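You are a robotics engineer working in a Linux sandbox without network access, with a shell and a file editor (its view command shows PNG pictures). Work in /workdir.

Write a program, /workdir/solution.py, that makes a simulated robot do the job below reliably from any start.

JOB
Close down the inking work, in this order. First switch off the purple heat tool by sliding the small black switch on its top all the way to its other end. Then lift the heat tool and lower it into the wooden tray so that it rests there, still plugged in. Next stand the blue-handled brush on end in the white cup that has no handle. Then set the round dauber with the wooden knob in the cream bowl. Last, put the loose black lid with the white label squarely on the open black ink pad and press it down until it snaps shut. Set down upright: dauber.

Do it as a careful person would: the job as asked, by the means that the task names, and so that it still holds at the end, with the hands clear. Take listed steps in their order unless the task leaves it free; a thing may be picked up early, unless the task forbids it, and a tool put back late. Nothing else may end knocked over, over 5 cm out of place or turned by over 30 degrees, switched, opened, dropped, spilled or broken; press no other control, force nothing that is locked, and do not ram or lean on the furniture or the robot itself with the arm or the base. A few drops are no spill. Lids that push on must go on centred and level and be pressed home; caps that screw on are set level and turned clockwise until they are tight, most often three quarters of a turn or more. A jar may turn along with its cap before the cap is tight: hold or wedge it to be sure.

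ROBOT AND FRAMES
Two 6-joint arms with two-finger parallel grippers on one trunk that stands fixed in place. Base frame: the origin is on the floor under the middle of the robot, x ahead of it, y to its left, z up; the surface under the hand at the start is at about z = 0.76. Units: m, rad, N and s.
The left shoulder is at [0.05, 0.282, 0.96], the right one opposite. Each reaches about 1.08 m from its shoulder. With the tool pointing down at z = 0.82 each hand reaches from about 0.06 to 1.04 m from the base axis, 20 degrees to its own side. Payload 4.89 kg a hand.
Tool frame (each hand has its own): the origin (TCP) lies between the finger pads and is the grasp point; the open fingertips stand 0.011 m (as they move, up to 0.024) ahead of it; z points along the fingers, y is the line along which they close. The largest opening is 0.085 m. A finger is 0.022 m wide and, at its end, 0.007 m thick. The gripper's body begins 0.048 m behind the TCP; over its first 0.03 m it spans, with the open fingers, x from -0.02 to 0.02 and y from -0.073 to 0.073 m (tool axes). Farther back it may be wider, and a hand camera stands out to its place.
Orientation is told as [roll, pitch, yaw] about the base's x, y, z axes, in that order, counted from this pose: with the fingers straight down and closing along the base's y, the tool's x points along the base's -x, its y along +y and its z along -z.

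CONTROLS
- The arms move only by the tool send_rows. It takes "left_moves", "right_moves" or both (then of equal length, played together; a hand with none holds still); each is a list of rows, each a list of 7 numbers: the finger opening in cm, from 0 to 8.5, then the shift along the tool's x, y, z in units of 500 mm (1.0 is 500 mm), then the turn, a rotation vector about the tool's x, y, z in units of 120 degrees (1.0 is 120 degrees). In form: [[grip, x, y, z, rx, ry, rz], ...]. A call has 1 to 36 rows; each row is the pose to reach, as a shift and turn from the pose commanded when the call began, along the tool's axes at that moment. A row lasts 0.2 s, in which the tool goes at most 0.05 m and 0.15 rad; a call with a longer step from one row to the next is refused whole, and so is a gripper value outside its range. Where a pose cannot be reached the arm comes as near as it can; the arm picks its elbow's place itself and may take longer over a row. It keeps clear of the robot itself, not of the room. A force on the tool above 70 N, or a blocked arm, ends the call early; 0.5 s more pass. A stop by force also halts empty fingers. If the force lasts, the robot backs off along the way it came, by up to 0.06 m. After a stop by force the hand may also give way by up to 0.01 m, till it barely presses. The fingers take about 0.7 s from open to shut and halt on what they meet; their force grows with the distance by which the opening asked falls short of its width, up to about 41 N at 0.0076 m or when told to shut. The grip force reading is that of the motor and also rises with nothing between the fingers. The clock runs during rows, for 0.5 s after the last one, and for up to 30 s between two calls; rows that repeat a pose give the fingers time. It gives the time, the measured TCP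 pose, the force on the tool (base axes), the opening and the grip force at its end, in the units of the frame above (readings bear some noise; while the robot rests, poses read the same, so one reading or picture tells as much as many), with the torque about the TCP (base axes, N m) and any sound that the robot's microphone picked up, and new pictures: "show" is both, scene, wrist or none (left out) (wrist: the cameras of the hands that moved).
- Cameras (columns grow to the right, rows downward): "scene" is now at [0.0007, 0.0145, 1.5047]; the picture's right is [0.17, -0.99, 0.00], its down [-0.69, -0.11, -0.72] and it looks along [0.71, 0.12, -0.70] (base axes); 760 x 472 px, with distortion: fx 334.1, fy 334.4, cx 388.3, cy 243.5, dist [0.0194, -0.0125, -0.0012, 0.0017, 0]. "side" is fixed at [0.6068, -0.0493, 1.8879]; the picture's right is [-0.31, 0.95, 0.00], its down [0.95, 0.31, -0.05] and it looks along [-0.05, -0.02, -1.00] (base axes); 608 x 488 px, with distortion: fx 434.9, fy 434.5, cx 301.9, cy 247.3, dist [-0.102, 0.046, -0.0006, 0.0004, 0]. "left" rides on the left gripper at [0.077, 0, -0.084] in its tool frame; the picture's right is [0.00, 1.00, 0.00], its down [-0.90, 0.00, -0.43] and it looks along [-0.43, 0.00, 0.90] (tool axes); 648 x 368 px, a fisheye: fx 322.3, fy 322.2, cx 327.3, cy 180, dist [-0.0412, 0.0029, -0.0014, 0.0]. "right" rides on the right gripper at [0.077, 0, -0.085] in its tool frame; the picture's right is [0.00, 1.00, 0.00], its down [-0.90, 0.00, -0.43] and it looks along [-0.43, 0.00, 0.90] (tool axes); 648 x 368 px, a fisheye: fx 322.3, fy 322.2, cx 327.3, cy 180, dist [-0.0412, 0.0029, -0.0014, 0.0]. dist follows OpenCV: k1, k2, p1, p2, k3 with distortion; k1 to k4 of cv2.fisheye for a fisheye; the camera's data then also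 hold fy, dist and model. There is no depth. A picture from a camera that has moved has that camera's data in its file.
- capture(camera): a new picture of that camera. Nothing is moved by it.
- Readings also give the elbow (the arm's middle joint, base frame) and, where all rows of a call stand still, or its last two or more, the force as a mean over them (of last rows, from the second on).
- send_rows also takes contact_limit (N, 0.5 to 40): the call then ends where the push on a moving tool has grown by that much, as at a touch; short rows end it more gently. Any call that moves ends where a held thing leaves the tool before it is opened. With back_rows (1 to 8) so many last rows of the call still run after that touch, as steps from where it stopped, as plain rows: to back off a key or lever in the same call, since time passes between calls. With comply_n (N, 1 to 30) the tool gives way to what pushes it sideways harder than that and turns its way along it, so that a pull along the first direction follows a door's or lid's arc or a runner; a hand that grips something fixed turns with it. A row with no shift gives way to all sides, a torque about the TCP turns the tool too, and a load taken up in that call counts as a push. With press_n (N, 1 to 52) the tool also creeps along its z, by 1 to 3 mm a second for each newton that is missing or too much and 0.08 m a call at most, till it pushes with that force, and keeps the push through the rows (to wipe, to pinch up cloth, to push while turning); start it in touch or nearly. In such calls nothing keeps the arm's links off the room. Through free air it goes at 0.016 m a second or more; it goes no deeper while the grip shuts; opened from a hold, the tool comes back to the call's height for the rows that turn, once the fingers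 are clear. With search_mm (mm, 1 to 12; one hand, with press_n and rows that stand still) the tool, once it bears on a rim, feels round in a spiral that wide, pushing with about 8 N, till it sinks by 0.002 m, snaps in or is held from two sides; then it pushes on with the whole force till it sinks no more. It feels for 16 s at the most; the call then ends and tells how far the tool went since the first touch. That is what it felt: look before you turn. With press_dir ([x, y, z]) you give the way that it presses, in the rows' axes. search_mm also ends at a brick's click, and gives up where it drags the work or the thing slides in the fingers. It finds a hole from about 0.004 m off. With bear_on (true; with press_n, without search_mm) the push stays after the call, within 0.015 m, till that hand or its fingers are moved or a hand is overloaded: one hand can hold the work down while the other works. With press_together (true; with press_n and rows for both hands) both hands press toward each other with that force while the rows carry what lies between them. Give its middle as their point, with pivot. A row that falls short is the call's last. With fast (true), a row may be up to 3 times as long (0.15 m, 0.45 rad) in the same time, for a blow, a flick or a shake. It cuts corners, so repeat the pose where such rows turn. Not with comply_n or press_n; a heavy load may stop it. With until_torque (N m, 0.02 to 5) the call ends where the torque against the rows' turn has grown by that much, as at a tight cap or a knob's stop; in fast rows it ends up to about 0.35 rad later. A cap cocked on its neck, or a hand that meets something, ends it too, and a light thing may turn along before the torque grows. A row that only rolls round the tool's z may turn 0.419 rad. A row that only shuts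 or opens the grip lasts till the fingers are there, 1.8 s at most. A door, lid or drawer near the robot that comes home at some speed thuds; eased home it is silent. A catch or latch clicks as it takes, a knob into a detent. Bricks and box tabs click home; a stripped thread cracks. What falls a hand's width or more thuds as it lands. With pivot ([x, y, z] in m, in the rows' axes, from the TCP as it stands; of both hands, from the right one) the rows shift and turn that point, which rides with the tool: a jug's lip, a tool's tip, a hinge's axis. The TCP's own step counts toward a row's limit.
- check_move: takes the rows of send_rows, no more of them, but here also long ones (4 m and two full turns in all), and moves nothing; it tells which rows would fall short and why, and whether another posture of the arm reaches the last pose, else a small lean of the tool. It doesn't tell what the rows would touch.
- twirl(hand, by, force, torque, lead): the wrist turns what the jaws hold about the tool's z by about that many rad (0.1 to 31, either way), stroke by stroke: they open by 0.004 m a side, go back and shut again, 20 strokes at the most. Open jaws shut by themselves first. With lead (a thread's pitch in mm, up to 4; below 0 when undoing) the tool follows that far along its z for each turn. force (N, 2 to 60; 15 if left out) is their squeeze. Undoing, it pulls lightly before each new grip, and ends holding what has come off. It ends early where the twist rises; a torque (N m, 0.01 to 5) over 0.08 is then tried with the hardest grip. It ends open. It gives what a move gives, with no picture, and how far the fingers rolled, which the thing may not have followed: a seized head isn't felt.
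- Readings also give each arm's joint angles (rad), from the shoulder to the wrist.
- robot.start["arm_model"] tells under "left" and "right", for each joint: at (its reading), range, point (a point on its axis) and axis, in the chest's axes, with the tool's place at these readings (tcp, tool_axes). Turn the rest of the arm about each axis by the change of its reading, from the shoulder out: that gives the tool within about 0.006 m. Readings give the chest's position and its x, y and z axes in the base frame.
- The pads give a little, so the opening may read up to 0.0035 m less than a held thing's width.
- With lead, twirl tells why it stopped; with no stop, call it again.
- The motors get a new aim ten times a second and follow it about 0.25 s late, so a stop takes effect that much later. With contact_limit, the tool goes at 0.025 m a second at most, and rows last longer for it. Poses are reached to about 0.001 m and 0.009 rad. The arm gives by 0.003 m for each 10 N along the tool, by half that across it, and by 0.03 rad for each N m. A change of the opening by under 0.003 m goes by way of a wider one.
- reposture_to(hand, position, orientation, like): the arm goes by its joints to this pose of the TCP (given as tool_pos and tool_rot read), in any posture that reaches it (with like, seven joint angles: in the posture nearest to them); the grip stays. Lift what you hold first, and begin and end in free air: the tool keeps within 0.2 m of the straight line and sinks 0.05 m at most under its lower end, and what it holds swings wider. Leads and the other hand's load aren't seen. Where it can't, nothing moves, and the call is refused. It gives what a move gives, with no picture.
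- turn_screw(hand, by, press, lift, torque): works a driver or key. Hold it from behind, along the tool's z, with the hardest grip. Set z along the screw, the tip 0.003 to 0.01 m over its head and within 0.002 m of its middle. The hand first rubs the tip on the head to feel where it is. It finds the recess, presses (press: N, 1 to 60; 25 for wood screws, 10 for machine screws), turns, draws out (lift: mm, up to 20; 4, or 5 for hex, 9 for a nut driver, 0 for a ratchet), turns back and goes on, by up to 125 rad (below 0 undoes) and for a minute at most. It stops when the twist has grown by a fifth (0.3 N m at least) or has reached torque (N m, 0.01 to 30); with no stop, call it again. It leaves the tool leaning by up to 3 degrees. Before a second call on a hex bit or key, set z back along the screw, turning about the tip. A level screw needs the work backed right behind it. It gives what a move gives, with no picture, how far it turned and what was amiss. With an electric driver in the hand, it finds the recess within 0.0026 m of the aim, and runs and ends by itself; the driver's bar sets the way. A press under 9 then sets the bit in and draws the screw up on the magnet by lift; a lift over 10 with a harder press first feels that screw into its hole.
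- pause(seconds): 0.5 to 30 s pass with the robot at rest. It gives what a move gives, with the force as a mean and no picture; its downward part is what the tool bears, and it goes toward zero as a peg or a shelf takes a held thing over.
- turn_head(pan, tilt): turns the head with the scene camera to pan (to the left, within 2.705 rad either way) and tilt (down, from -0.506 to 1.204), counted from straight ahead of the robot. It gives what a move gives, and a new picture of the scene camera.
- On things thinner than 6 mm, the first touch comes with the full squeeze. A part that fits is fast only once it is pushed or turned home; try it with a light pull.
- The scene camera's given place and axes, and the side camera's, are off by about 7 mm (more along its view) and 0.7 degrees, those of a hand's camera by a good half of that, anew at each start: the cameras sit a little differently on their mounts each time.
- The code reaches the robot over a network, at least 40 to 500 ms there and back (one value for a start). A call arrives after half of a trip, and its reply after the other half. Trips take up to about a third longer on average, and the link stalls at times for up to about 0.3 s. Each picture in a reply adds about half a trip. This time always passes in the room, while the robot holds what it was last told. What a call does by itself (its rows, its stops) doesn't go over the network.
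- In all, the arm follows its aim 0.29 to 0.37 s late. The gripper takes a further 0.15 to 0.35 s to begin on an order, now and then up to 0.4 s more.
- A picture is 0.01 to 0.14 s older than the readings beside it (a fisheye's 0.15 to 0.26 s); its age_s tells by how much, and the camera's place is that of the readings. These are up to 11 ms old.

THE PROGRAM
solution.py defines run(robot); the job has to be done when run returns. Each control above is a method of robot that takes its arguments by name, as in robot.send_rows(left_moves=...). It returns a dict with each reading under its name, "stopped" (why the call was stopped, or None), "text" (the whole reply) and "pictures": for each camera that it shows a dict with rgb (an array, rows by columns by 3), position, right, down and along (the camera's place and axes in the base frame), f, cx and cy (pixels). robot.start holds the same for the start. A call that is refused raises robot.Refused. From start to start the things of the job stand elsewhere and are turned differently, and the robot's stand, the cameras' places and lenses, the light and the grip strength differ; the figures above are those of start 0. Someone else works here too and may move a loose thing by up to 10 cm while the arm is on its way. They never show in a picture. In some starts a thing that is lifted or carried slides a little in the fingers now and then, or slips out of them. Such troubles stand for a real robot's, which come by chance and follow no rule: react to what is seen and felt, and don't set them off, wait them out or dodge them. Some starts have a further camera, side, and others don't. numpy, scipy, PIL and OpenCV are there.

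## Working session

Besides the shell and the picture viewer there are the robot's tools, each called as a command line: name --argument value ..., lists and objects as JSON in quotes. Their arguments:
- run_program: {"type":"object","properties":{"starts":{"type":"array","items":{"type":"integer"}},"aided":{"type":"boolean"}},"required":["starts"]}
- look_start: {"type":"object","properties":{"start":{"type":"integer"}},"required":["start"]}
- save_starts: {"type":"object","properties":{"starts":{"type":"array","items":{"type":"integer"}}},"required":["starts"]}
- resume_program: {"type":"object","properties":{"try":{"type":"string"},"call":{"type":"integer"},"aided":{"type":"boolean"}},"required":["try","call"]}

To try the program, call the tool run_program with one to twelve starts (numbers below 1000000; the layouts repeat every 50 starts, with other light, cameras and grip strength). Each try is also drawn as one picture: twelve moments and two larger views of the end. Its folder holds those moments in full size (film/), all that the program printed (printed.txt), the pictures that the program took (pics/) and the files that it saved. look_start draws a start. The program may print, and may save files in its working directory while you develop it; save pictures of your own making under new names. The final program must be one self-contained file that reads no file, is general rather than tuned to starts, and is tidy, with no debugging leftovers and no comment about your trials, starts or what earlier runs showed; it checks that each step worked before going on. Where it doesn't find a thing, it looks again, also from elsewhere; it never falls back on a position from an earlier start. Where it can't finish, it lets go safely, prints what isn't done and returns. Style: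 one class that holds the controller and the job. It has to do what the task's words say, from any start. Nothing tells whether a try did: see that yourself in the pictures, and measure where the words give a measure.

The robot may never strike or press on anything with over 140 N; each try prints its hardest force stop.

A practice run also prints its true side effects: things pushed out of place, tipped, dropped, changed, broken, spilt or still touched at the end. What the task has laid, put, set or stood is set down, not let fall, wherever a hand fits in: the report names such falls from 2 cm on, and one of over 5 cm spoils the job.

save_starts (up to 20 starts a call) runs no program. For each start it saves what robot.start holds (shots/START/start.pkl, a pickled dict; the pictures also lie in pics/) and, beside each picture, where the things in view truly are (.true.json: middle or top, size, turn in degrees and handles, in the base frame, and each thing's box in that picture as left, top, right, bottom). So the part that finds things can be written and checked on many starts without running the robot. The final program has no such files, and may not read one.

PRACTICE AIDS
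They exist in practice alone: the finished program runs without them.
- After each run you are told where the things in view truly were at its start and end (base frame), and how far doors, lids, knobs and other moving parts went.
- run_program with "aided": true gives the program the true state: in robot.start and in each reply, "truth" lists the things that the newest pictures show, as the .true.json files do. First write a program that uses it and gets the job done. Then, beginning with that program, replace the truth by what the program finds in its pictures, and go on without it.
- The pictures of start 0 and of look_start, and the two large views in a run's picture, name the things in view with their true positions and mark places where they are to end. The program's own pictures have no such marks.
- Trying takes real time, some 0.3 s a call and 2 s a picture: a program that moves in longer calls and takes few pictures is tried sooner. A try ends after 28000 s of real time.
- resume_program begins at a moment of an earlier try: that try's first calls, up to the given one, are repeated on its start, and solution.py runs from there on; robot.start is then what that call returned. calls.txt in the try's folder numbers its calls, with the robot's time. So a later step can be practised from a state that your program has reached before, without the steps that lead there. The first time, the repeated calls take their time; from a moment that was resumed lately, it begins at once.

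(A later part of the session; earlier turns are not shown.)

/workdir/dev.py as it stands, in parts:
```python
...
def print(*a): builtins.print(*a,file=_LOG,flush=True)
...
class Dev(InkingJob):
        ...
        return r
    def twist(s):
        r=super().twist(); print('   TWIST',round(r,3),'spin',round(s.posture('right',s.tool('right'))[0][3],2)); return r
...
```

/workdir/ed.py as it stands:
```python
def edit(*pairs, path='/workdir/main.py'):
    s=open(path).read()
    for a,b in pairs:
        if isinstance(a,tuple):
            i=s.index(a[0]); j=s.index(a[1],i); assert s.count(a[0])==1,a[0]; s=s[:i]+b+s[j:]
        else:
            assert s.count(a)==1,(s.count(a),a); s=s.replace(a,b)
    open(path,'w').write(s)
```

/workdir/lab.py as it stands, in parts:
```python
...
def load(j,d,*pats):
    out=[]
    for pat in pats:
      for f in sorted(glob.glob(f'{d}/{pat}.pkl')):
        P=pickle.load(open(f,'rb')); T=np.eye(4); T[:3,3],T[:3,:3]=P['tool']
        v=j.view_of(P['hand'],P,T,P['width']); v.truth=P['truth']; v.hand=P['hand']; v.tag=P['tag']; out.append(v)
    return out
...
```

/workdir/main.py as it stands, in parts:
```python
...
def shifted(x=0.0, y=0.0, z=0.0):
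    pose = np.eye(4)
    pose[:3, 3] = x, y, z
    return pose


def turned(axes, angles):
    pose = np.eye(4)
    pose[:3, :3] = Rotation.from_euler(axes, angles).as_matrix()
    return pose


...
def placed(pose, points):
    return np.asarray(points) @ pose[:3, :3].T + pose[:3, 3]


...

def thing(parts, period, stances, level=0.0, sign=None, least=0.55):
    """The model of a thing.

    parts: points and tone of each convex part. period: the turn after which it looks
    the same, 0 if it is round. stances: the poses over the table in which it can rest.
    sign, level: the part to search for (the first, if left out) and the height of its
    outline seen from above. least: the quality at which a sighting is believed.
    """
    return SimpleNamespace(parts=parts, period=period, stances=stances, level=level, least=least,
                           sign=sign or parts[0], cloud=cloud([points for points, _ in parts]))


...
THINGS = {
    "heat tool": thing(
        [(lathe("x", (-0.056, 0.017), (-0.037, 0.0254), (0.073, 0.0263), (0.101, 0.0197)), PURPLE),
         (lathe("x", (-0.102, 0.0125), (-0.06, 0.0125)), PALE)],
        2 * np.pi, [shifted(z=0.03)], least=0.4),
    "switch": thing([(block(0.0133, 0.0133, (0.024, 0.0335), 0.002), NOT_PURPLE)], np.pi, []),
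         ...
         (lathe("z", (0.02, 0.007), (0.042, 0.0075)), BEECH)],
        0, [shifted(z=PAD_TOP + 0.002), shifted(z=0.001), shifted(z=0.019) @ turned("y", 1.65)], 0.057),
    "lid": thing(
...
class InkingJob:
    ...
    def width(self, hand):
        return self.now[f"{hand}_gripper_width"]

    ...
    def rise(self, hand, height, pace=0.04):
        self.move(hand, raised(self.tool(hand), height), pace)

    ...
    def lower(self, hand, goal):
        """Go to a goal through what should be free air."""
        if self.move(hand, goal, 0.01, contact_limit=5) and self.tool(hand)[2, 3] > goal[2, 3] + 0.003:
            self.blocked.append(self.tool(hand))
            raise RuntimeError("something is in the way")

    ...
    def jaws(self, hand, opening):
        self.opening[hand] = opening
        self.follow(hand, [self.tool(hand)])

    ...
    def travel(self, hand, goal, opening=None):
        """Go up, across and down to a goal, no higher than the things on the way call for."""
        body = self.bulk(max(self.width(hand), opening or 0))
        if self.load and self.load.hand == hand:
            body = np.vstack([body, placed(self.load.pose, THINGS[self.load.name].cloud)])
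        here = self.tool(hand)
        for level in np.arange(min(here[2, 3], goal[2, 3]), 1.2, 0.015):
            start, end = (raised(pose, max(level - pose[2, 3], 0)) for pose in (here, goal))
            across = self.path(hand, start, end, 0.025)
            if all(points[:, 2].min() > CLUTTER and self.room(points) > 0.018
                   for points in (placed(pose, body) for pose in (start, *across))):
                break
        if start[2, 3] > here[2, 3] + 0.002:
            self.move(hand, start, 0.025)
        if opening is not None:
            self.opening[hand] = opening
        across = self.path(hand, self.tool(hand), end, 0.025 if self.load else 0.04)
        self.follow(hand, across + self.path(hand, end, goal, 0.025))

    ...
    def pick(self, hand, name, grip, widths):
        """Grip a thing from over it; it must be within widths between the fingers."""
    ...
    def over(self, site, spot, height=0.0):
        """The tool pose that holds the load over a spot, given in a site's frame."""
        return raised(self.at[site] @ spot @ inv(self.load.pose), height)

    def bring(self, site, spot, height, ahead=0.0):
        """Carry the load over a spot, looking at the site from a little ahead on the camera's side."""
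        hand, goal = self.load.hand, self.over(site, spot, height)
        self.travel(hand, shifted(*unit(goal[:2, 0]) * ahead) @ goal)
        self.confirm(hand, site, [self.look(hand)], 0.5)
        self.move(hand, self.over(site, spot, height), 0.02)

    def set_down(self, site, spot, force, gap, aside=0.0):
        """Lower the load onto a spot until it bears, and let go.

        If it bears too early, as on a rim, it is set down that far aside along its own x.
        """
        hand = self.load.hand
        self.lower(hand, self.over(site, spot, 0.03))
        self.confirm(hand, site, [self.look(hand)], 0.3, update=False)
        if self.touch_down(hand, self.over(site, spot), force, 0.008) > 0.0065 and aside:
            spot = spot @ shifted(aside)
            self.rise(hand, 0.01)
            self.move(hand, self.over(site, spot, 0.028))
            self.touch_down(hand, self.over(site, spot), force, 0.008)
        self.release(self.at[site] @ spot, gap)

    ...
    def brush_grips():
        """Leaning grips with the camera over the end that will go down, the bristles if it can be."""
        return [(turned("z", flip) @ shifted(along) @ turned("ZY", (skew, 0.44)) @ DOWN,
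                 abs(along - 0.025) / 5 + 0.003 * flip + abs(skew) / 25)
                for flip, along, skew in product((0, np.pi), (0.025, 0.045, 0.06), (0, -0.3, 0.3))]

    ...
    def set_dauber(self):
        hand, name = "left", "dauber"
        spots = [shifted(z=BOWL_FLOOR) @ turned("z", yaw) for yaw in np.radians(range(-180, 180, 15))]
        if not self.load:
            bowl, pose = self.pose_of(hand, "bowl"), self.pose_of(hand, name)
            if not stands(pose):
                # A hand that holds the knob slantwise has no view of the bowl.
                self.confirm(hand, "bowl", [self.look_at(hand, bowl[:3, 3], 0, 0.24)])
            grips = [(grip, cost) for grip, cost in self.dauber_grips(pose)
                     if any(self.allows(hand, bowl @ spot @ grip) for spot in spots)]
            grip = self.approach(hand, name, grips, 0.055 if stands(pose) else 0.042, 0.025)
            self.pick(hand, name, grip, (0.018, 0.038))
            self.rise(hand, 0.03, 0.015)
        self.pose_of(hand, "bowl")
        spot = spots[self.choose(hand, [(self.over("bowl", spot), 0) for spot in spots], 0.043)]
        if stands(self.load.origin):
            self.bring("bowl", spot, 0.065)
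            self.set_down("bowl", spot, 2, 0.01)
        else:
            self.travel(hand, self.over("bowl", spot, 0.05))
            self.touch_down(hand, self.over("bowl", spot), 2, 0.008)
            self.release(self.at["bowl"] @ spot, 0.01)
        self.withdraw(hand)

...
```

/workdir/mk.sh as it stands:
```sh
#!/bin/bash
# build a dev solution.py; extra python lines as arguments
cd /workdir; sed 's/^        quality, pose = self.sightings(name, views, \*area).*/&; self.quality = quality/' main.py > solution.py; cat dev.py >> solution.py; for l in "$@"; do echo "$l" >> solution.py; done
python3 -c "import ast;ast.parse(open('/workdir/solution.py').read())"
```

View /workdir/runs/045_start31/film.png

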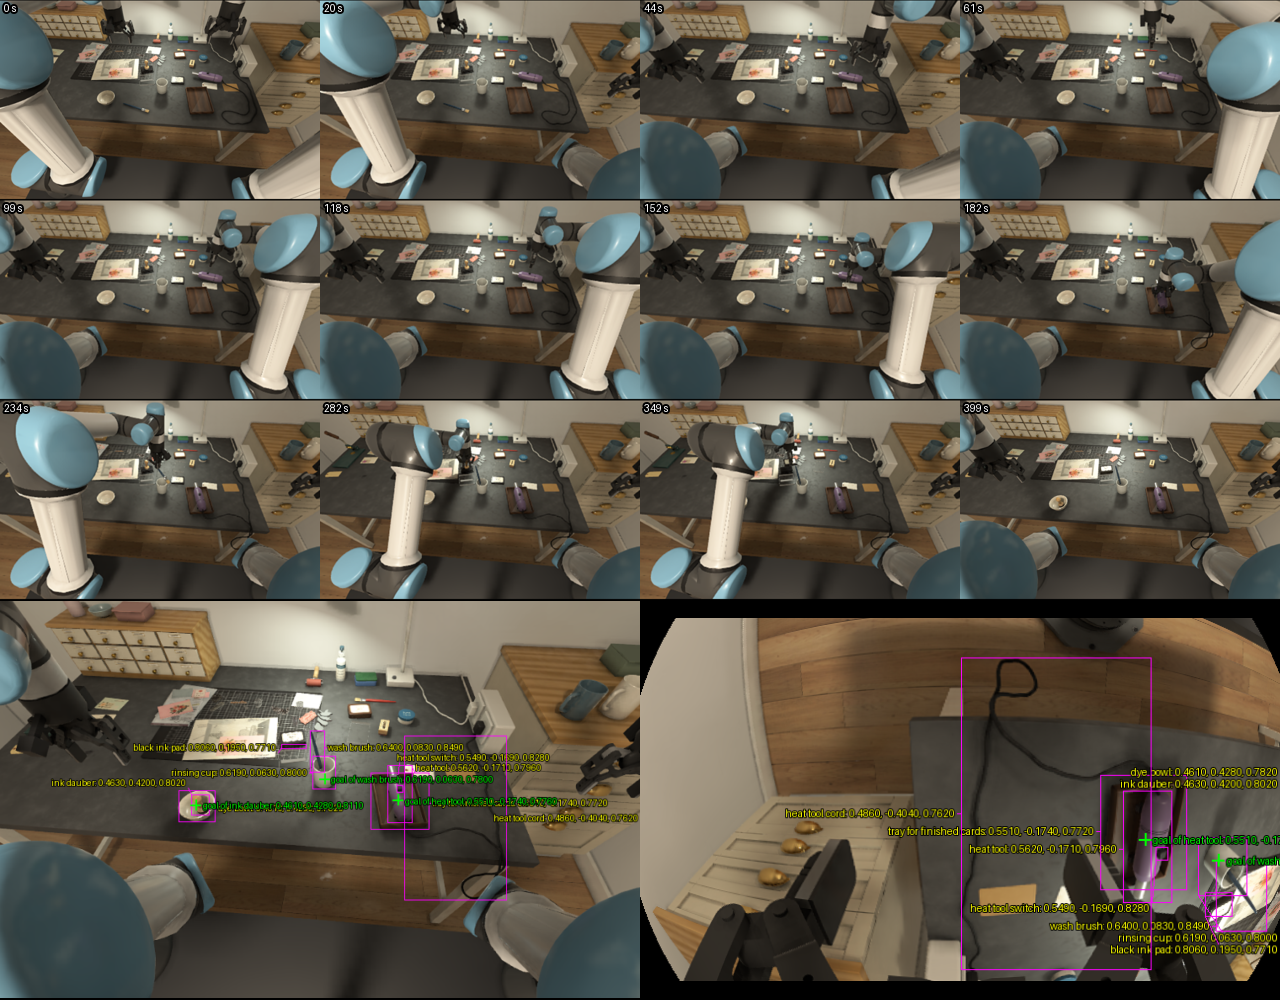

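```bash
cd /workdir && ls runs/045_start31 runs/045_start31/pics | tr '\n' ' ' | sed 's/[0-9]*_[a-z]*\.json//g'; echo; sed -n 110,205p runs/045_start31/calls.txt | tr '\n' ';'; cat mont.py
```

```text
runs/045_start31: calls.txt film film.png pics printed.txt solution.py  runs/045_start31/pics:  000_left.png  000_right.png  000_scene.png  000_side.png  006_left.png  010_left.png  014_left.png  018_left.png  022_left.png  026_left.png  031_right.png  035_right.png  039_right.png  043_right.png  046_right.png  051_right.png  056_right.png  058_right.png  063_right.png  066_right.png  079_right.png  082_right.png  086_right.png  090_right.png  093_right.png  097_right.png  100_right.png  104_right.png  113_right.png  136_right.png  143_right.png  147_right.png  151_left.png  155_left.png  158_left.png  164_left.png  169_left.png  176_left.png  179_left.png  183_left.png  186_left.png  189_left.png  198_left.png  201_left.png  205_left.png  208_left.png  211_left.png  216_left.png  222_left.png  225_left.png  229_left.png  232_left.png  235_left.png  244_left.png  248_left.png  259_left.png  263_right.png  266_right.png  270_right.png  273_right.png 
110 189.0 s send_rows;111 190.2 s send_rows;112 190.4 s capture;113 195.5 s send_rows;114 197.1 s send_rows;115 198.9 s send_rows;116 202.9 s send_rows;117 204.1 s send_rows;118 204.2 s capture;119 208.3 s send_rows;120 209.5 s send_rows;121 209.6 s capture;122 212.7 s send_rows;123 216.7 s send_rows;124 217.9 s send_rows;125 218.1 s capture;126 221.5 s send_rows;127 222.7 s send_rows;128 222.8 s capture;129 225.1 s send_rows;130 226.3 s send_rows;131 226.4 s capture;132 228.1 s send_rows;133 229.5 s send_rows;134 232.8 s send_rows;135 234.0 s send_rows;136 234.1 s capture;137 236.8 s send_rows;138 240.9 s send_rows;139 241.9 s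 send_rows;140 243.1 s send_rows;141 243.2 s capture;142 248.4 s send_rows;143 249.8 s send_rows;144 251.6 s send_rows;145 254.2 s send_rows;146 255.4 s send_rows;147 255.6 s capture;148 259.5 s send_rows;149 260.7 s send_rows;150 260.8 s capture;151 266.9 s send_rows;152 268.1 s send_rows;153 268.2 s capture;154 271.7 s send_rows;155 272.9 s send_rows;156 273.0 s capture;157 275.3 s send_rows;158 276.5 s send_rows;159 276.6 s capture;160 277.7 s send_rows;161 278.7 s send_rows;162 279.6 s send_rows;163 281.7 s send_rows;164 283.1 s send_rows;165 287.1 s send_rows;166 288.3 s send_rows;167 288.4 s capture;168 292.1 s send_rows;169 293.3 s send_rows;170 293.4 s capture;171 297.2 s send_rows;172 298.4 s send_rows;173 298.5 s capture;174 302.2 s send_rows;175 303.4 s send_rows;176 303.5 s capture;177 307.3 s send_rows;178 308.5 s send_rows;179 308.6 s capture;180 309.7 s send_rows;181 311.8 s send_rows;182 313.0 s send_rows;183 313.1 s capture;184 314.6 s send_rows;185 316.0 s send_rows;186 317.8 s send_rows;187 319.0 s send_rows;188 320.1 s send_rows;189 320.3 s capture;190 323.7 s send_rows;191 324.8 s send_rows;192 325.0 s capture;193 329.3 s send_rows;194 330.4 s send_rows;195 330.6 s capture;196 334.0 s send_rows;197 335.2 s send_rows;198 335.4 s capture;199 337.6 s send_rows;200 338.8 s send_rows;201 338.9 s capture;202 340.0 s send_rows;203 341.0 s send_rows;204 343.0 s send_rows;205 344.5 s send_rows;import cv2,sys,numpy as np
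def montage(ims,cols,out,scale=1.0,labels=None):
    h=max(i.shape[0] for i in ims); w=max(i.shape[1] for i in ims)
    rows=(len(ims)+cols-1)//cols
    M=np.zeros((rows*h,cols*w,3),np.uint8)
    for k,i in enumerate(ims):
        i=i.copy()
        if labels: cv2.putText(i,str(labels[k]),(4,16),0,0.55,(0,255,255),1,cv2.LINE_AA)
        r,c=divmod(k,cols); M[r*h:r*h+i.shape[0],c*w:c*w+i.shape[1]]=i
    if scale!=1: M=cv2.resize(M,None,fx=scale,fy=scale,interpolation=cv2.INTER_AREA if scale<1 else cv2.INTER_CUBIC)
    cv2.imwrite(out,M)
if __name__=='__main__':
    out=sys.argv[1]; cols=int(sys.argv[2]); sc=float(sys.argv[3]); fs=sys.argv[4:]
    montage([cv2.imread(f) for f in fs],cols,out,sc,[f[-32:] for f in fs])
```

```bash
cd /workdir && P=runs/045_start31/pics; python3 mont.py v/a.png 3 0.75 $P/{189,198,201,205,208,211,216,222,225}_left.png; python3 - <<'E'
import json
for n in (198,201,205,208,211,216,222,225):
    d=json.load(open(f'/workdir/runs/045_start31/pics/{n}_left.json')); print(n,d.get('position'),d.get('along'))
E
```

```text
198 [0.4282, 0.3945, 0.9504] [0.4315, 0.0024, -0.9021]
201 [0.4903, 0.4418, 1.0564] [0.1133, -0.4156, -0.9025]
205 [0.4551, 0.3954, 1.0566] [0.4335, -0.0002, -0.9012]
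208 [0.4898, 0.3489, 1.0558] [0.1182, 0.4138, -0.9026]
211 [0.3857, 0.427, 0.951] [0.4316, -0.0001, -0.902]
216 [0.3844, 0.4272, 0.9162] [0.4305, 0.0038, -0.9025]
222 [0.4087, 0.428, 0.9741] [0.4301, 0.0039, -0.9028]
225 [0.7574, 0.1909, 0.9576] [0.428, -0.0036, -0.9037]
```

View /workdir/v/a.png

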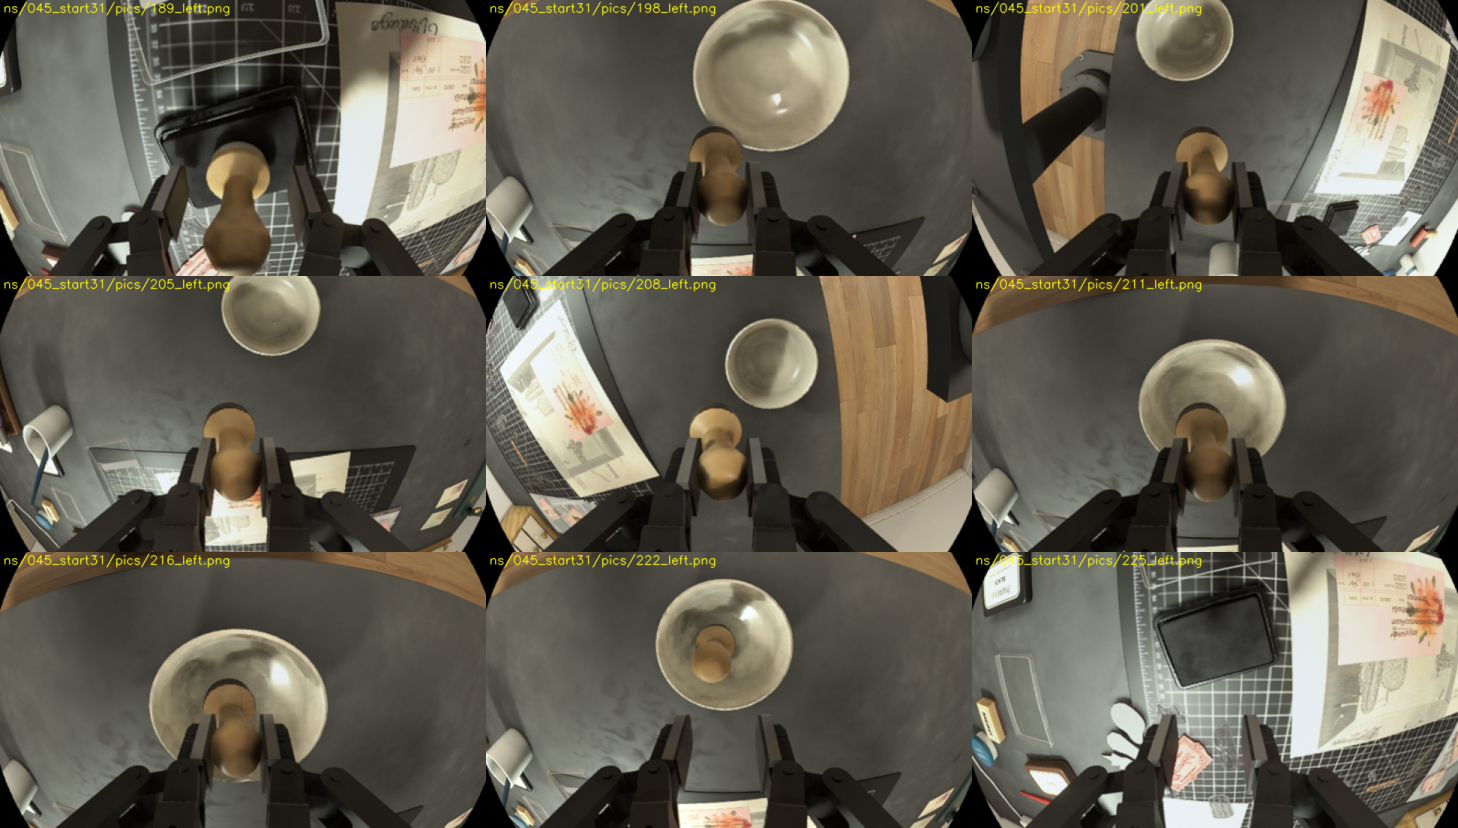

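```bash
cd /workdir && cat > solution.py <<'E'
def run(robot):
    def show(o,tag):
        t={x['name']:x for x in o.get('truth') or []}
        print(tag,o['t'],o['left_tool_pos'],o['left_gripper_width'],o['left_finger_force'],o['left_wrist_force'],[(n,t[n]['centre'],t[n].get('tilt')) for n in ('ink dauber','black ink pad','dye bowl') if n in t])
    o=robot.start; show(o,'start')
    o=robot.send_rows(left_moves=[[0,0,0,0,0,0,0]],show='wrist'); show(o,'shut')
    for k in range(4):
        o=robot.send_rows(left_moves=[[0,0,0,-0.02,0,0,0]],show='wrist'); show(o,'up')
E
```

```text
(no output)
```

resume_program --try "runs/045_start31" --call 163 --aided true

```text
start 31: the program ran to its end; ended at 286 s after 5 calls; force stops 0; side effects: dauber is still touched; picture: runs/046_start31/film.png
truly, at the start (base frame, m): heat tool switch middle [0.751, -0.24, 0.82], slid to 0.012 (shut 0.0, open 0.012); heat tool middle [0.751, -0.239, 0.788], turned -104.0 degrees; tray for finished cards middle [0.551, -0.174, 0.772], turned -173.0 degrees; wash brush middle [0.466, 0.211, 0.765], turned 74.0 degrees; rinsing cup middle [0.619, 0.063, 0.8], turned -12.0 degrees; ink dauber middle [0.81, 0.191, 0.814], turned -90.0 degrees; dye bowl middle [0.503, 0.396, 0.782], turned 179.0 degrees; black ink pad middle [0.81, 0.191, 0.771], turned -74.0 degrees; square acrylic block middle [0.702, 0.178, 0.77], turned -77.0 degrees; long lettering stamp middle [0.702, 0.178, 0.764], turned 103.0 degrees; pink ledger card middle [0.766, 0.383, 0.763], turned -82.0 degrees; scrap paper sheet middle [0.806, 0.422, 0.763]; white tag middle [0.69, -0.26, 0.76], turned -96.0 degrees; small monogram stamp middle [0.878, 0.151, 0.764], turned -106.0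 degrees; ink pad lid middle [0.72, -0.04, 0.766], turned -90.0 degrees; postcard lettering stamp middle [0.921, 0.203, 0.764], turned -165.0 degrees
truly, at the end (base frame, m): heat tool switch middle [0.549, -0.169, 0.828], slid to 0.0 (shut 0.0, open 0.012); heat tool middle [0.562, -0.171, 0.796], turned -172.0 degrees; tray for finished cards middle [0.552, -0.174, 0.772], turned -173.0 degrees; wash brush middle [0.496, 0.204, 0.765], turned 83.0 degrees; rinsing cup middle [0.619, 0.063, 0.8], turned -12.0 degrees; ink dauber middle [0.809, 0.189, 0.854], turned -90.0 degrees; dye bowl middle [0.503, 0.396, 0.782], turned 179.0 degrees; black ink pad middle [0.81, 0.19, 0.771], turned -74.0 degrees; small monogram stamp middle [0.878, 0.151, 0.764], turned -106.0 degrees; square acrylic block middle [0.702, 0.178, 0.77], turned -77.0 degrees; long lettering stamp middle [0.702, 0.178, 0.764], turned 103.0 degrees; postcard lettering stamp middle [0.921, 0.203, 0.764], turned -165.0 degrees; grey pear stamp middle [0.89, 0.105, 0.765], turned -90.0 degrees; pink label stamp middle [0.947, 0.154, 0.765], turned 147.0 degrees; grey key stamp middle [0.926, 0.094, 0.764], turned -90.0 degrees; grey sprig stamp middle [0.954, 0.088, 0.764], turned -90.0 degrees
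truly, parts that move: heat tool switch slides from 0 (shut) to 12 (open) mm: 12 at the start, -0 to 12 on the way, 0 at the end
start 280.8 [0.8113, 0.1893, 0.8042] 0.0337 26.8 [0.7, 0.4, 0.6] [('ink dauber', [0.81, 0.189, 0.815], 0), ('black ink pad', [0.81, 0.19, 0.771], 0), ('dye bowl', [0.503, 0.396, 0.782], 0)]
shut 281.7 [0.8113, 0.1893, 0.8042] 0.0337 26.4 [0.7, -0.3, 0.3] [('ink dauber', [0.81, 0.189, 0.815], 0), ('black ink pad', [0.81, 0.19, 0.771], 0), ('dye bowl', [0.503, 0.396, 0.782], 0)]
up 282.8 [0.8112, 0.1904, 0.8133] 0.0337 26.7 [0.0, -0.1, -0.8] [('ink dauber', [0.809, 0.19, 0.824], 0), ('black ink pad', [0.81, 0.19, 0.771], 0), ('dye bowl', [0.503, 0.396, 0.782], 0)]
up 283.9 [0.811, 0.1894, 0.8232] 0.0337 26.5 [-0.3, -0.1, 0.3] [('ink dauber', [0.809, 0.189, 0.834], 0), ('black ink pad', [0.81, 0.19, 0.771], 0), ('dye bowl', [0.503, 0.396, 0.782], 0)]
up 284.9 [0.8113, 0.1883, 0.8336] 0.0337 26.5 [-0.2, -0.6, 0.2] [('ink dauber', [0.809, 0.188, 0.844], 0), ('black ink pad', [0.81, 0.19, 0.771], 0), ('dye bowl', [0.503, 0.396, 0.782], 0)]
up 286.0 [0.8112, 0.1894, 0.8437] 0.0337 27.0 [-0.6, -0.4, -0.3] [('ink dauber', [0.809, 0.189, 0.854], 0), ('black ink pad', [0.81, 0.19, 0.771], 0), ('dye bowl', [0.503, 0.396, 0.782], 0)]
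```

resume_program --try "runs/045_start31" --call 164 --aided true

```text
start 31: the program ran to its end; ended at 288 s after 5 calls; force stops 0; side effects: dauber tipped; picture: runs/047_start31/film.png
truly, at the start (base frame, m): heat tool switch middle [0.751, -0.24, 0.82], slid to 0.012 (shut 0.0, open 0.012); heat tool middle [0.751, -0.239, 0.788], turned -104.0 degrees; tray for finished cards middle [0.551, -0.174, 0.772], turned -173.0 degrees; wash brush middle [0.466, 0.211, 0.765], turned 74.0 degrees; rinsing cup middle [0.619, 0.063, 0.8], turned -12.0 degrees; ink dauber middle [0.81, 0.191, 0.814], turned -90.0 degrees; dye bowl middle [0.503, 0.396, 0.782], turned 179.0 degrees; black ink pad middle [0.81, 0.191, 0.771], turned -74.0 degrees; square acrylic block middle [0.702, 0.178, 0.77], turned -77.0 degrees; long lettering stamp middle [0.702, 0.178, 0.764], turned 103.0 degrees; pink ledger card middle [0.766, 0.383, 0.763], turned -82.0 degrees; scrap paper sheet middle [0.806, 0.422, 0.763]; white tag middle [0.69, -0.26, 0.76], turned -96.0 degrees; small monogram stamp middle [0.878, 0.151, 0.764], turned -106.0 degrees; ink pad lid middle [0.72, -0.04, 0.766], turned -90.0 degrees; postcard lettering stamp middle [0.921, 0.203, 0.764], turned -165.0 degrees
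truly, at the end (base frame, m): heat tool switch middle [0.549, -0.169, 0.828], slid to 0.0 (shut 0.0, open 0.012); heat tool middle [0.562, -0.171, 0.796], turned -172.0 degrees; tray for finished cards middle [0.552, -0.174, 0.772], turned -173.0 degrees; wash brush middle [0.496, 0.204, 0.765], turned 83.0 degrees; rinsing cup middle [0.619, 0.063, 0.8], turned -12.0 degrees; ink dauber middle [0.755, 0.161, 0.791], turned -50.0 degrees; dye bowl middle [0.503, 0.396, 0.782], turned 179.0 degrees; black ink pad middle [0.81, 0.19, 0.771], turned -74.0 degrees; small monogram stamp middle [0.878, 0.151, 0.764], turned -106.0 degrees; square acrylic block middle [0.702, 0.178, 0.77], turned -77.0 degrees; long lettering stamp middle [0.702, 0.178, 0.764], turned 103.0 degrees; postcard lettering stamp middle [0.921, 0.203, 0.764], turned -165.0 degrees; grey pear stamp middle [0.89, 0.105, 0.765], turned -90.0 degrees; pink label stamp middle [0.947, 0.154, 0.765], turned 147.0 degrees; grey key stamp middle [0.926, 0.094, 0.764], turned -90.0 degrees; grey sprig stamp middle [0.954, 0.088, 0.764], turned -90.0 degrees
truly, parts that move: heat tool switch slides from 0 (shut) to 12 (open) mm: 12 at the start, 0 to 12 on the way, 0 at the end
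start 282.1 [0.8119, 0.1904, 0.8336] 0.0334 27.4 [0.7, 0.3, 0.1] [('ink dauber', [0.81, 0.19, 0.844], 1), ('black ink pad', [0.81, 0.19, 0.771], 0), ('dye bowl', [0.503, 0.396, 0.782], 0)]
shut 283.1 [0.8119, 0.1903, 0.8335] 0.0334 26.9 [-0.5, -0.7, -1.1] [('ink dauber', [0.81, 0.19, 0.844], 1), ('black ink pad', [0.81, 0.19, 0.771], 0), ('dye bowl', [0.503, 0.396, 0.782], 0)]
up 284.1 [0.812, 0.1895, 0.844] 0.0332 0.3 [-0.9, 0.4, -0.2] [('ink dauber', [0.81, 0.193, 0.846], 8), ('black ink pad', [0.81, 0.19, 0.771], 0), ('dye bowl', [0.503, 0.396, 0.782], 0)]
up 285.3 [0.8122, 0.189, 0.8492] 0.0 22.0 [0.7, 0.6, 0.0] [('ink dauber', [0.755, 0.161, 0.791], 97), ('black ink pad', [0.81, 0.19, 0.771], 0), ('dye bowl', [0.503, 0.396, 0.782], 0)]
up 286.4 [0.8121, 0.189, 0.8583] 0.0 21.6 [0.1, 0.4, -0.1] [('ink dauber', [0.755, 0.161, 0.791], 97), ('black ink pad', [0.81, 0.19, 0.771], 0), ('dye bowl', [0.503, 0.396, 0.782], 0)]
up 287.4 [0.8121, 0.1892, 0.869] 0.0 21.7 [-0.1, -0.3, 1.0] [('ink dauber', [0.755, 0.161, 0.791], 97), ('black ink pad', [0.81, 0.19, 0.771], 0), ('dye bowl', [0.503, 0.396, 0.782], 0)]
```

```bash
cd /workdir && cp main.py solution.py && cmp main.py main_v8.py && ls runs/045_start34/pics/*_left.png | tail -22 | sed 's/.*\///' | tr '\n' ' '; P=runs/045_start34/pics; python3 mont.py v/a.png 4 0.6 $(ls $P/*_left.png | tail -16)
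```

```text
184_left.png 188_left.png 191_left.png 194_left.png 203_left.png 207_left.png 215_left.png 218_left.png 222_left.png 225_left.png 228_left.png 238_left.png 242_left.png 264_left.png 268_left.png 271_left.png 274_left.png 277_left.png 280_left.png 289_left.png 293_left.png 304_left.png 
```

View /workdir/v/a.png

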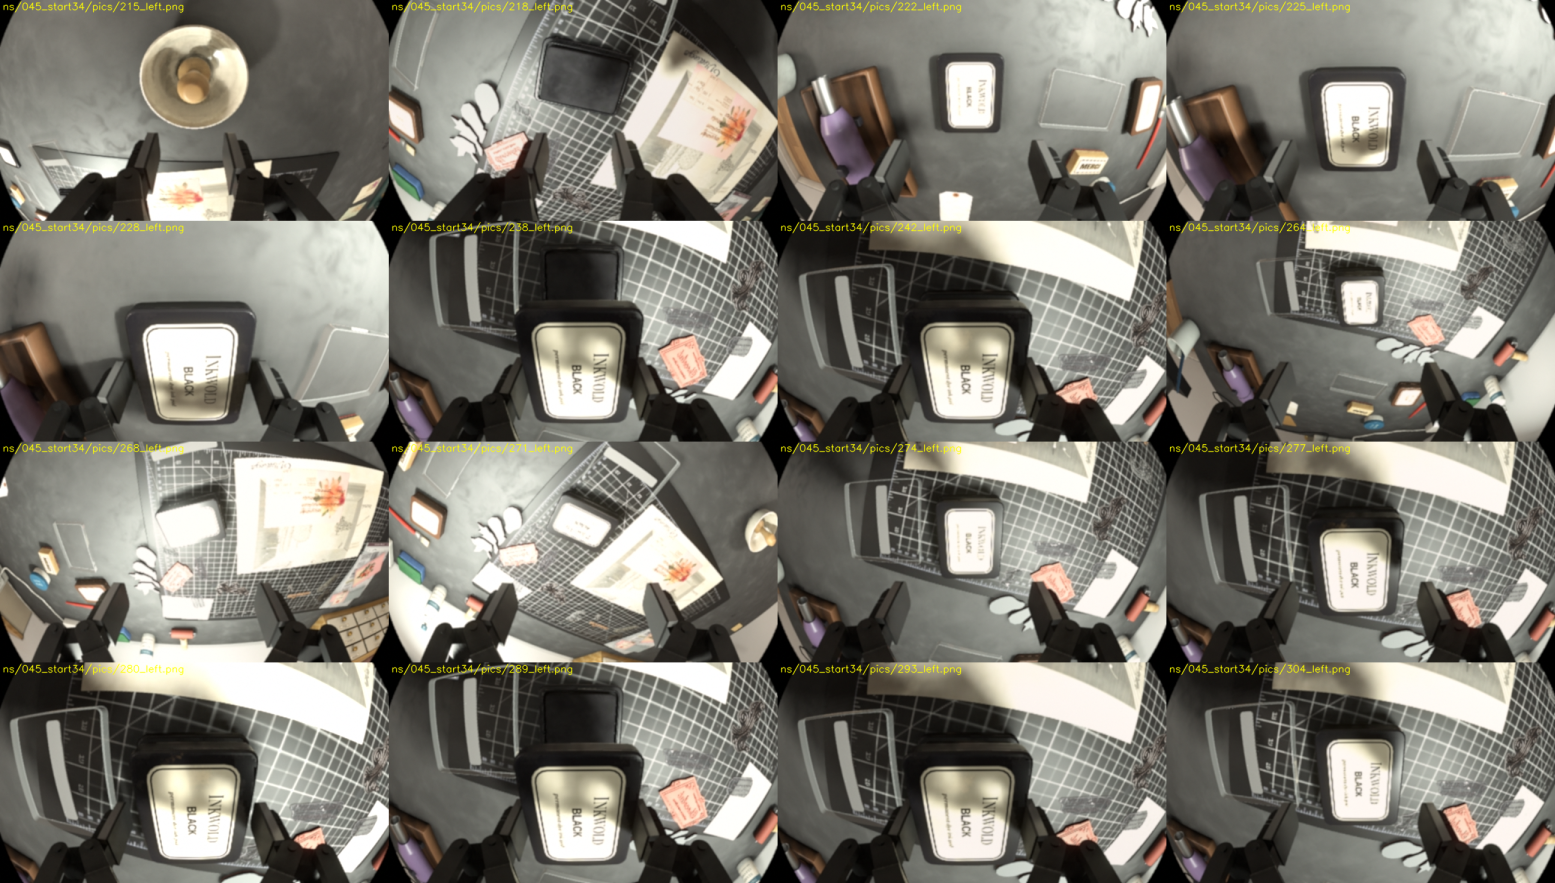

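```bash
cd /workdir && cat > e8.py <<'E'
from ed import edit
edit(
('''def thing(parts, period, stances, level=0.0, sign=None, least=0.55):''','''def thing(parts, period, stances, level=0.0, sign=None, least=0.55, sag=0.0):'''),
('''least: the quality at which a sighting is believed.
''','''least: the quality at which a sighting is believed.
    sag: how far it can slide down between the fingers and be caught again.
'''),
('''level=level, least=least,
''','''level=level, least=least, sag=sag,
'''),
('''shifted(z=0.019) @ turned("y", 1.65)], 0.057),''','''shifted(z=0.019) @ turned("y", 1.65)], 0.057,
        sag=0.045),'''),
('''            body = np.vstack([body, placed(self.load.pose, THINGS[self.load.name].cloud)])
''','''            model = THINGS[self.load.name]
            body = np.vstack([body, placed(shifted(z=model.sag) @ self.load.pose, model.cloud)])
'''),
('''        If it bears too early, as on a rim, it is set down that far aside along its own x.
        """
        hand = self.load.hand
        self.lower(hand, self.over(site, spot, 0.03))
''','''        Fingers that have closed further tell that it hangs lower. If it bears too early,
        as on a rim, it is set down that far aside along its own x.
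        """
        hand = self.load.hand
        sag = THINGS[self.load.name].sag if self.width(hand) < self.load.width - 0.003 else 0
        self.lower(hand, self.over(site, spot, 0.03 + sag))
'''),
('''self.bring("bowl", spot, 0.065)''','''self.bring("bowl", spot, 0.075)'''),
('''0.003 * flip + abs(skew) / 25)''','''0.003 * flip + abs(skew) / 50)'''),
)
edit(('''    def twist(s):''','''    def pick(s,hand,name,*a):
        super().pick(hand,name,*a)
        if name=='dauber' and globals().get('SINK') and not s.__dict__.get('sunk'):
            s.sunk=1; h=np.random.default_rng(int(np.abs(s.robot.start['right_tool_pos']).sum()*1e4)).uniform(*SINK); L=s.load; s.load=None
            s.jaws(hand,0.042); s.rise(hand,h,0.01); s.jaws(hand,0); s.load=L; print('   SINK',round(h*1000),s.width(hand))
    def twist(s):'''),path='dev.py')
E
python3 e8.py && ./mk.sh "SKIP=('switch_off','stow_tool','stand_brush','slide_papers_back')" "SINK=(0.012,0.042)"
```

```text
(no output)
```

run_program --starts '[34,31,84,80,82,83]' --aided true

```text
start 34: the program ran to its end; ended at 225 s after 109 calls; force stops 0; side effects: none; picture: runs/048_start34/film.png
truly, at the start (base frame, m): heat tool switch middle [0.853, -0.338, 0.82], slid to 0.012 (shut 0.0, open 0.012); heat tool middle [0.853, -0.339, 0.788], turned 47.0 degrees; tray for finished cards middle [0.603, -0.161, 0.772], turned 97.0 degrees; wash brush middle [0.55, 0.182, 0.765], turned 136.0 degrees; rinsing cup middle [0.457, -0.041, 0.8], turned -171.0 degrees; ink dauber middle [0.86, 0.141, 0.814], turned -90.0 degrees; dye bowl middle [0.587, 0.401, 0.782], turned 133.0 degrees; black ink pad middle [0.86, 0.141, 0.771], turned -74.0 degrees; square acrylic block middle [0.752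, 0.128, 0.77], turned -77.0 degrees; long lettering stamp middle [0.752, 0.128, 0.764], turned 103.0 degrees; white tag middle [0.74, -0.31, 0.76], turned -96.0 degrees; pink ledger card middle [0.816, 0.333, 0.763], turned -82.0 degrees; heat tool cord middle [0.76, -0.438, 0.765]; kraft backing card middle [0.735, -0.45, 0.76], turned -86.0 degrees; ink pad lid middle [0.77, -0.09, 0.766], turned -90.0 degrees; scrap paper sheet middle [0.856, 0.372, 0.763]
truly, at the end (base frame, m): heat tool switch middle [0.853, -0.338, 0.82], slid to 0.012 (shut 0.0, open 0.012); heat tool middle [0.853, -0.339, 0.788], turned 47.0 degrees; tray for finished cards middle [0.603, -0.161, 0.772], turned 97.0 degrees; wash brush middle [0.55, 0.182, 0.765], turned 136.0 degrees; rinsing cup middle [0.457, -0.041, 0.8], turned -171.0 degrees; ink dauber middle [0.586, 0.401, 0.802], turned -91.0 degrees; dye bowl middle [0.587, 0.401, 0.782], turned 133.0 degrees; black ink pad middle [0.86, 0.139, 0.771], turned -74.0 degrees
truly, parts that move: heat tool switch slides from 0 (shut) to 12 (open) mm: 12 at the start, 12 to 12 on the way, 12 at the end

start 31: the program ran to its end; ended at 299 s after 159 calls; force stops 0; side effects: none; picture: runs/048_start31/film.png
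truly, at the start (base frame, m): heat tool switch middle [0.751, -0.24, 0.82], slid to 0.012 (shut 0.0, open 0.012); heat tool middle [0.751, -0.239, 0.788], turned -104.0 degrees; tray for finished cards middle [0.551, -0.174, 0.772], turned -173.0 degrees; wash brush middle [0.466, 0.211, 0.765], turned 74.0 degrees; rinsing cup middle [0.619, 0.063, 0.8], turned -12.0 degrees; ink dauber middle [0.81, 0.191, 0.814], turned -90.0 degrees; dye bowl middle [0.503, 0.396, 0.782], turned 179.0 degrees; black ink pad middle [0.81, 0.191, 0.771], turned -74.0 degrees; square acrylic block middle [0.702, 0.178, 0.77], turned -77.0 degrees; long lettering stamp middle [0.702, 0.178, 0.764], turned 103.0 degrees; pink ledger card middle [0.766, 0.383, 0.763], turned -82.0 degrees; scrap paper sheet middle [0.806, 0.422, 0.763]; white tag middle [0.69, -0.26, 0.76], turned -96.0 degrees; small monogram stamp middle [0.878, 0.151, 0.764], turned -106.0 degrees; ink pad lid middle [0.72, -0.04, 0.766], turned -90.0 degrees; postcard lettering stamp middle [0.921, 0.203, 0.764], turned -165.0 degrees
truly, at the end (base frame, m): heat tool switch middle [0.751, -0.24, 0.82], slid to 0.012 (shut 0.0, open 0.012); heat tool middle [0.751, -0.239, 0.788], turned -104.0 degrees; tray for finished cards middle [0.551, -0.174, 0.772], turned -173.0 degrees; wash brush middle [0.466, 0.211, 0.765], turned 74.0 degrees; rinsing cup middle [0.619, 0.063, 0.8], turned -12.0 degrees; ink dauber middle [0.505, 0.396, 0.802], turned 124.0 degrees; dye bowl middle [0.503, 0.396, 0.782], turned 179.0 degrees; black ink pad middle [0.813, 0.19, 0.771], turned -73.0 degrees; heat tool cord middle [0.584, -0.444, 0.765]
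truly, parts that move: heat tool switch slides from 0 (shut) to 12 (open) mm: 12 at the start, 12 to 12 on the way, 12 at the end

start 84: the program ran to its end; ended at 196 s after 107 calls; force stops 0; side effects: none; picture: runs/048_start84/film.png
truly, at the start (base frame, m): heat tool switch middle [0.853, -0.338, 0.82], slid to 0.012 (shut 0.0, open 0.012); heat tool middle [0.853, -0.339, 0.788], turned 47.0 degrees; tray for finished cards middle [0.603, -0.161, 0.772], turned 97.0 degrees; wash brush middle [0.55, 0.182, 0.765], turned 136.0 degrees; rinsing cup middle [0.457, -0.041, 0.8], turned -171.0 degrees; ink dauber middle [0.86, 0.141, 0.814], turned -90.0 degrees; dye bowl middle [0.587, 0.401, 0.782], turned 133.0 degrees; black ink pad middle [0.86, 0.141, 0.771], turned -74.0 degrees; square acrylic block middle [0.752, 0.128, 0.77], turned -77.0 degrees; long lettering stamp middle [0.752, 0.128, 0.764], turned 103.0 degrees; white tag middle [0.74, -0.31, 0.76], turned -96.0 degrees; kraft backing card middle [0.735, -0.45, 0.76], turned -86.0 degrees; heat tool cord middle [0.76, -0.438, 0.765]
truly, at the end (base frame, m): heat tool switch middle [0.853, -0.338, 0.82], slid to 0.012 (shut 0.0, open 0.012); heat tool middle [0.853, -0.339, 0.788], turned 47.0 degrees; tray for finished cards middle [0.603, -0.161, 0.772], turned 97.0 degrees; wash brush middle [0.55, 0.182, 0.765], turned 136.0 degrees; rinsing cup middle [0.457, -0.041, 0.8], turned -171.0 degrees; ink dauber middle [0.586, 0.401, 0.802], turned -90.0 degrees; dye bowl middle [0.587, 0.401, 0.782], turned 133.0 degrees; black ink pad middle [0.86, 0.139, 0.771], turned -73.0 degrees
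truly, parts that move: heat tool switch slides from 0 (shut) to 12 (open) mm: 12 at the start, 12 to 12 on the way, 12 at the end

start 80: the program ran to its end; ended at 262 s after 143 calls; force stops 0; side effects: none; picture: runs/048_start80/film.png
truly, at the start (base frame, m): heat tool switch middle [0.69, -0.243, 0.82], slid to 0.012 (shut 0.0, open 0.012); heat tool middle [0.69, -0.244, 0.788], turned 91.0 degrees; tray for finished cards middle [0.507, -0.117, 0.772], turned -7.0 degrees; wash brush middle [0.45, 0.124, 0.765], turned -159.0 degrees; rinsing cup middle [0.566, 0.02, 0.8], turned -166.0 degrees; ink dauber middle [0.76, 0.191, 0.814], turned -90.0 degrees; dye bowl middle [0.535, 0.375, 0.782], turned 27.0 degrees; black ink pad middle [0.76, 0.191, 0.771], turned -74.0 degrees; white tag middle [0.64, -0.26, 0.76], turned -96.0 degrees; heat tool cord middle [0.529, -0.328, 0.771]; kraft backing card middle [0.635, -0.4, 0.76], turned -86.0 degrees; heat tool plug middle [0.795, -0.473, 0.835], turned 180.0 degrees; ink pad lid middle [0.67, -0.04, 0.766], turned -90.0 degrees; wooden stamp middle [0.85, -0.145, 0.772], turned -10.0 degrees; paste pot lid middle [0.92, -0.235, 0.788], turned -90.0 degrees; long acrylic block middle [0.82, -0.05, 0.765], turned -6.0 degrees
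truly, at the end (base frame, m): heat tool switch middle [0.69, -0.243, 0.82], slid to 0.012 (shut 0.0, open 0.012); heat tool middle [0.69, -0.244, 0.788], turned 91.0 degrees; tray for finished cards middle [0.507, -0.117, 0.772], turned -7.0 degrees; wash brush middle [0.45, 0.124, 0.765], turned -159.0 degrees; rinsing cup middle [0.566, 0.02, 0.8], turned -166.0 degrees; ink dauber middle [0.535, 0.372, 0.802], turned -90.0 degrees; dye bowl middle [0.535, 0.375, 0.782], turned 27.0 degrees; black ink pad middle [0.76, 0.191, 0.771], turned -74.0 degrees; heat tool cord middle [0.528, -0.332, 0.771]; kraft backing card middle [0.635, -0.4, 0.76], turned -86.0 degrees
truly, parts that move: heat tool switch slides from 0 (shut) to 12 (open) mm: 12 at the start, 12 to 12 on the way, 12 at the end

start 82: the program ran to its end; ended at 198 s after 110 calls; force stops 0; side effects: none; picture: runs/048_start82/film.png
truly, at the start (base frame, m): heat tool switch middle [0.757, -0.396, 0.82], slid to 0.012 (shut 0.0, open 0.012); heat tool middle [0.757, -0.395, 0.788], turned -98.0 degrees; tray for finished cards middle [0.592, -0.192, 0.773], turned -85.0 degrees; wash brush middle [0.42, -0.177, 0.765], turned 116.0 degrees; rinsing cup middle [0.458, 0.113, 0.8], turned -109.0 degrees; ink dauber middle [0.809, 0.141, 0.814], turned -90.0 degrees; dye bowl middle [0.56, 0.282, 0.782], turned 17.0 degrees; black ink pad middle [0.809, 0.141, 0.771], turned -74.0 degrees; heat tool cord middle [0.592, -0.521, 0.765]; white tag middle [0.69, -0.31, 0.76], turned -96.0 degrees; kraft backing card middle [0.685, -0.45, 0.76], turned -86.0 degrees; square acrylic block middle [0.702, 0.129, 0.77], turned -77.0 degrees; long lettering stamp middle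 [0.702, 0.129, 0.764], turned 103.0 degrees; ink pad lid middle [0.72, -0.09, 0.766], turned -90.0 degrees; heat tool plug middle [0.845, -0.523, 0.835], turned -180.0 degrees
truly, at the end (base frame, m): heat tool switch middle [0.757, -0.396, 0.82], slid to 0.012 (shut 0.0, open 0.012); heat tool middle [0.757, -0.395, 0.788], turned -98.0 degrees; tray for finished cards middle [0.592, -0.192, 0.773], turned -85.0 degrees; wash brush middle [0.42, -0.177, 0.765], turned 116.0 degrees; rinsing cup middle [0.458, 0.113, 0.8], turned -109.0 degrees; ink dauber middle [0.559, 0.285, 0.802], turned -90.0 degrees; dye bowl middle [0.56, 0.282, 0.782], turned 17.0 degrees; black ink pad middle [0.81, 0.141, 0.771], turned -73.0 degrees; heat tool cord middle [0.592, -0.521, 0.765]
truly, parts that move: heat tool switch slides from 0 (shut) to 12 (open) mm: 12 at the start, 12 to 12 on the way, 12 at the end

start 83: the program ran to its end; ended at 207 s after 109 calls; force stops 0; side effects: none; picture: runs/048_start83/film.png
truly, at the start (base frame, m): heat tool switch middle [0.829, -0.253, 0.82], slid to 0.012 (shut 0.0, open 0.012); heat tool middle [0.829, -0.252, 0.788], turned -58.0 degrees; tray for finished cards middle [0.545, -0.071, 0.772], turned 62.0 degrees; wash brush middle [0.51, 0.217, 0.765], turned -19.0 degrees; rinsing cup middle [0.632, 0.124, 0.8], turned 102.0 degrees; ink dauber middle [0.86, 0.241, 0.814], turned -90.0 degrees; dye bowl middle [0.627, 0.373, 0.782], turned -104.0 degrees; black ink pad middle [0.86, 0.241, 0.771], turned -74.0 degrees; heat tool cord middle [0.674, -0.4, 0.765]; square acrylic block middle [0.752, 0.228, 0.77], turned -77.0 degrees; long lettering stamp middle [0.752, 0.228, 0.764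], turned 103.0 degrees; white tag middle [0.74, -0.21, 0.76], turned -96.0 degrees; kraft backing card middle [0.735, -0.35, 0.76], turned -86.0 degrees
truly, at the end (base frame, m): heat tool switch middle [0.829, -0.253, 0.82], slid to 0.012 (shut 0.0, open 0.012); heat tool middle [0.829, -0.252, 0.788], turned -58.0 degrees; tray for finished cards middle [0.545, -0.071, 0.772], turned 62.0 degrees; wash brush middle [0.51, 0.217, 0.765], turned -19.0 degrees; rinsing cup middle [0.632, 0.124, 0.8], turned 102.0 degrees; ink dauber middle [0.628, 0.372, 0.802], turned -90.0 degrees; dye bowl middle [0.627, 0.373, 0.782], turned -104.0 degrees; black ink pad middle [0.86, 0.241, 0.771], turned -74.0 degrees
truly, parts that move: heat tool switch slides from 0 (shut) to 12 (open) mm: 12 at the start, 12 to 12 on the way, 12 at the end
```

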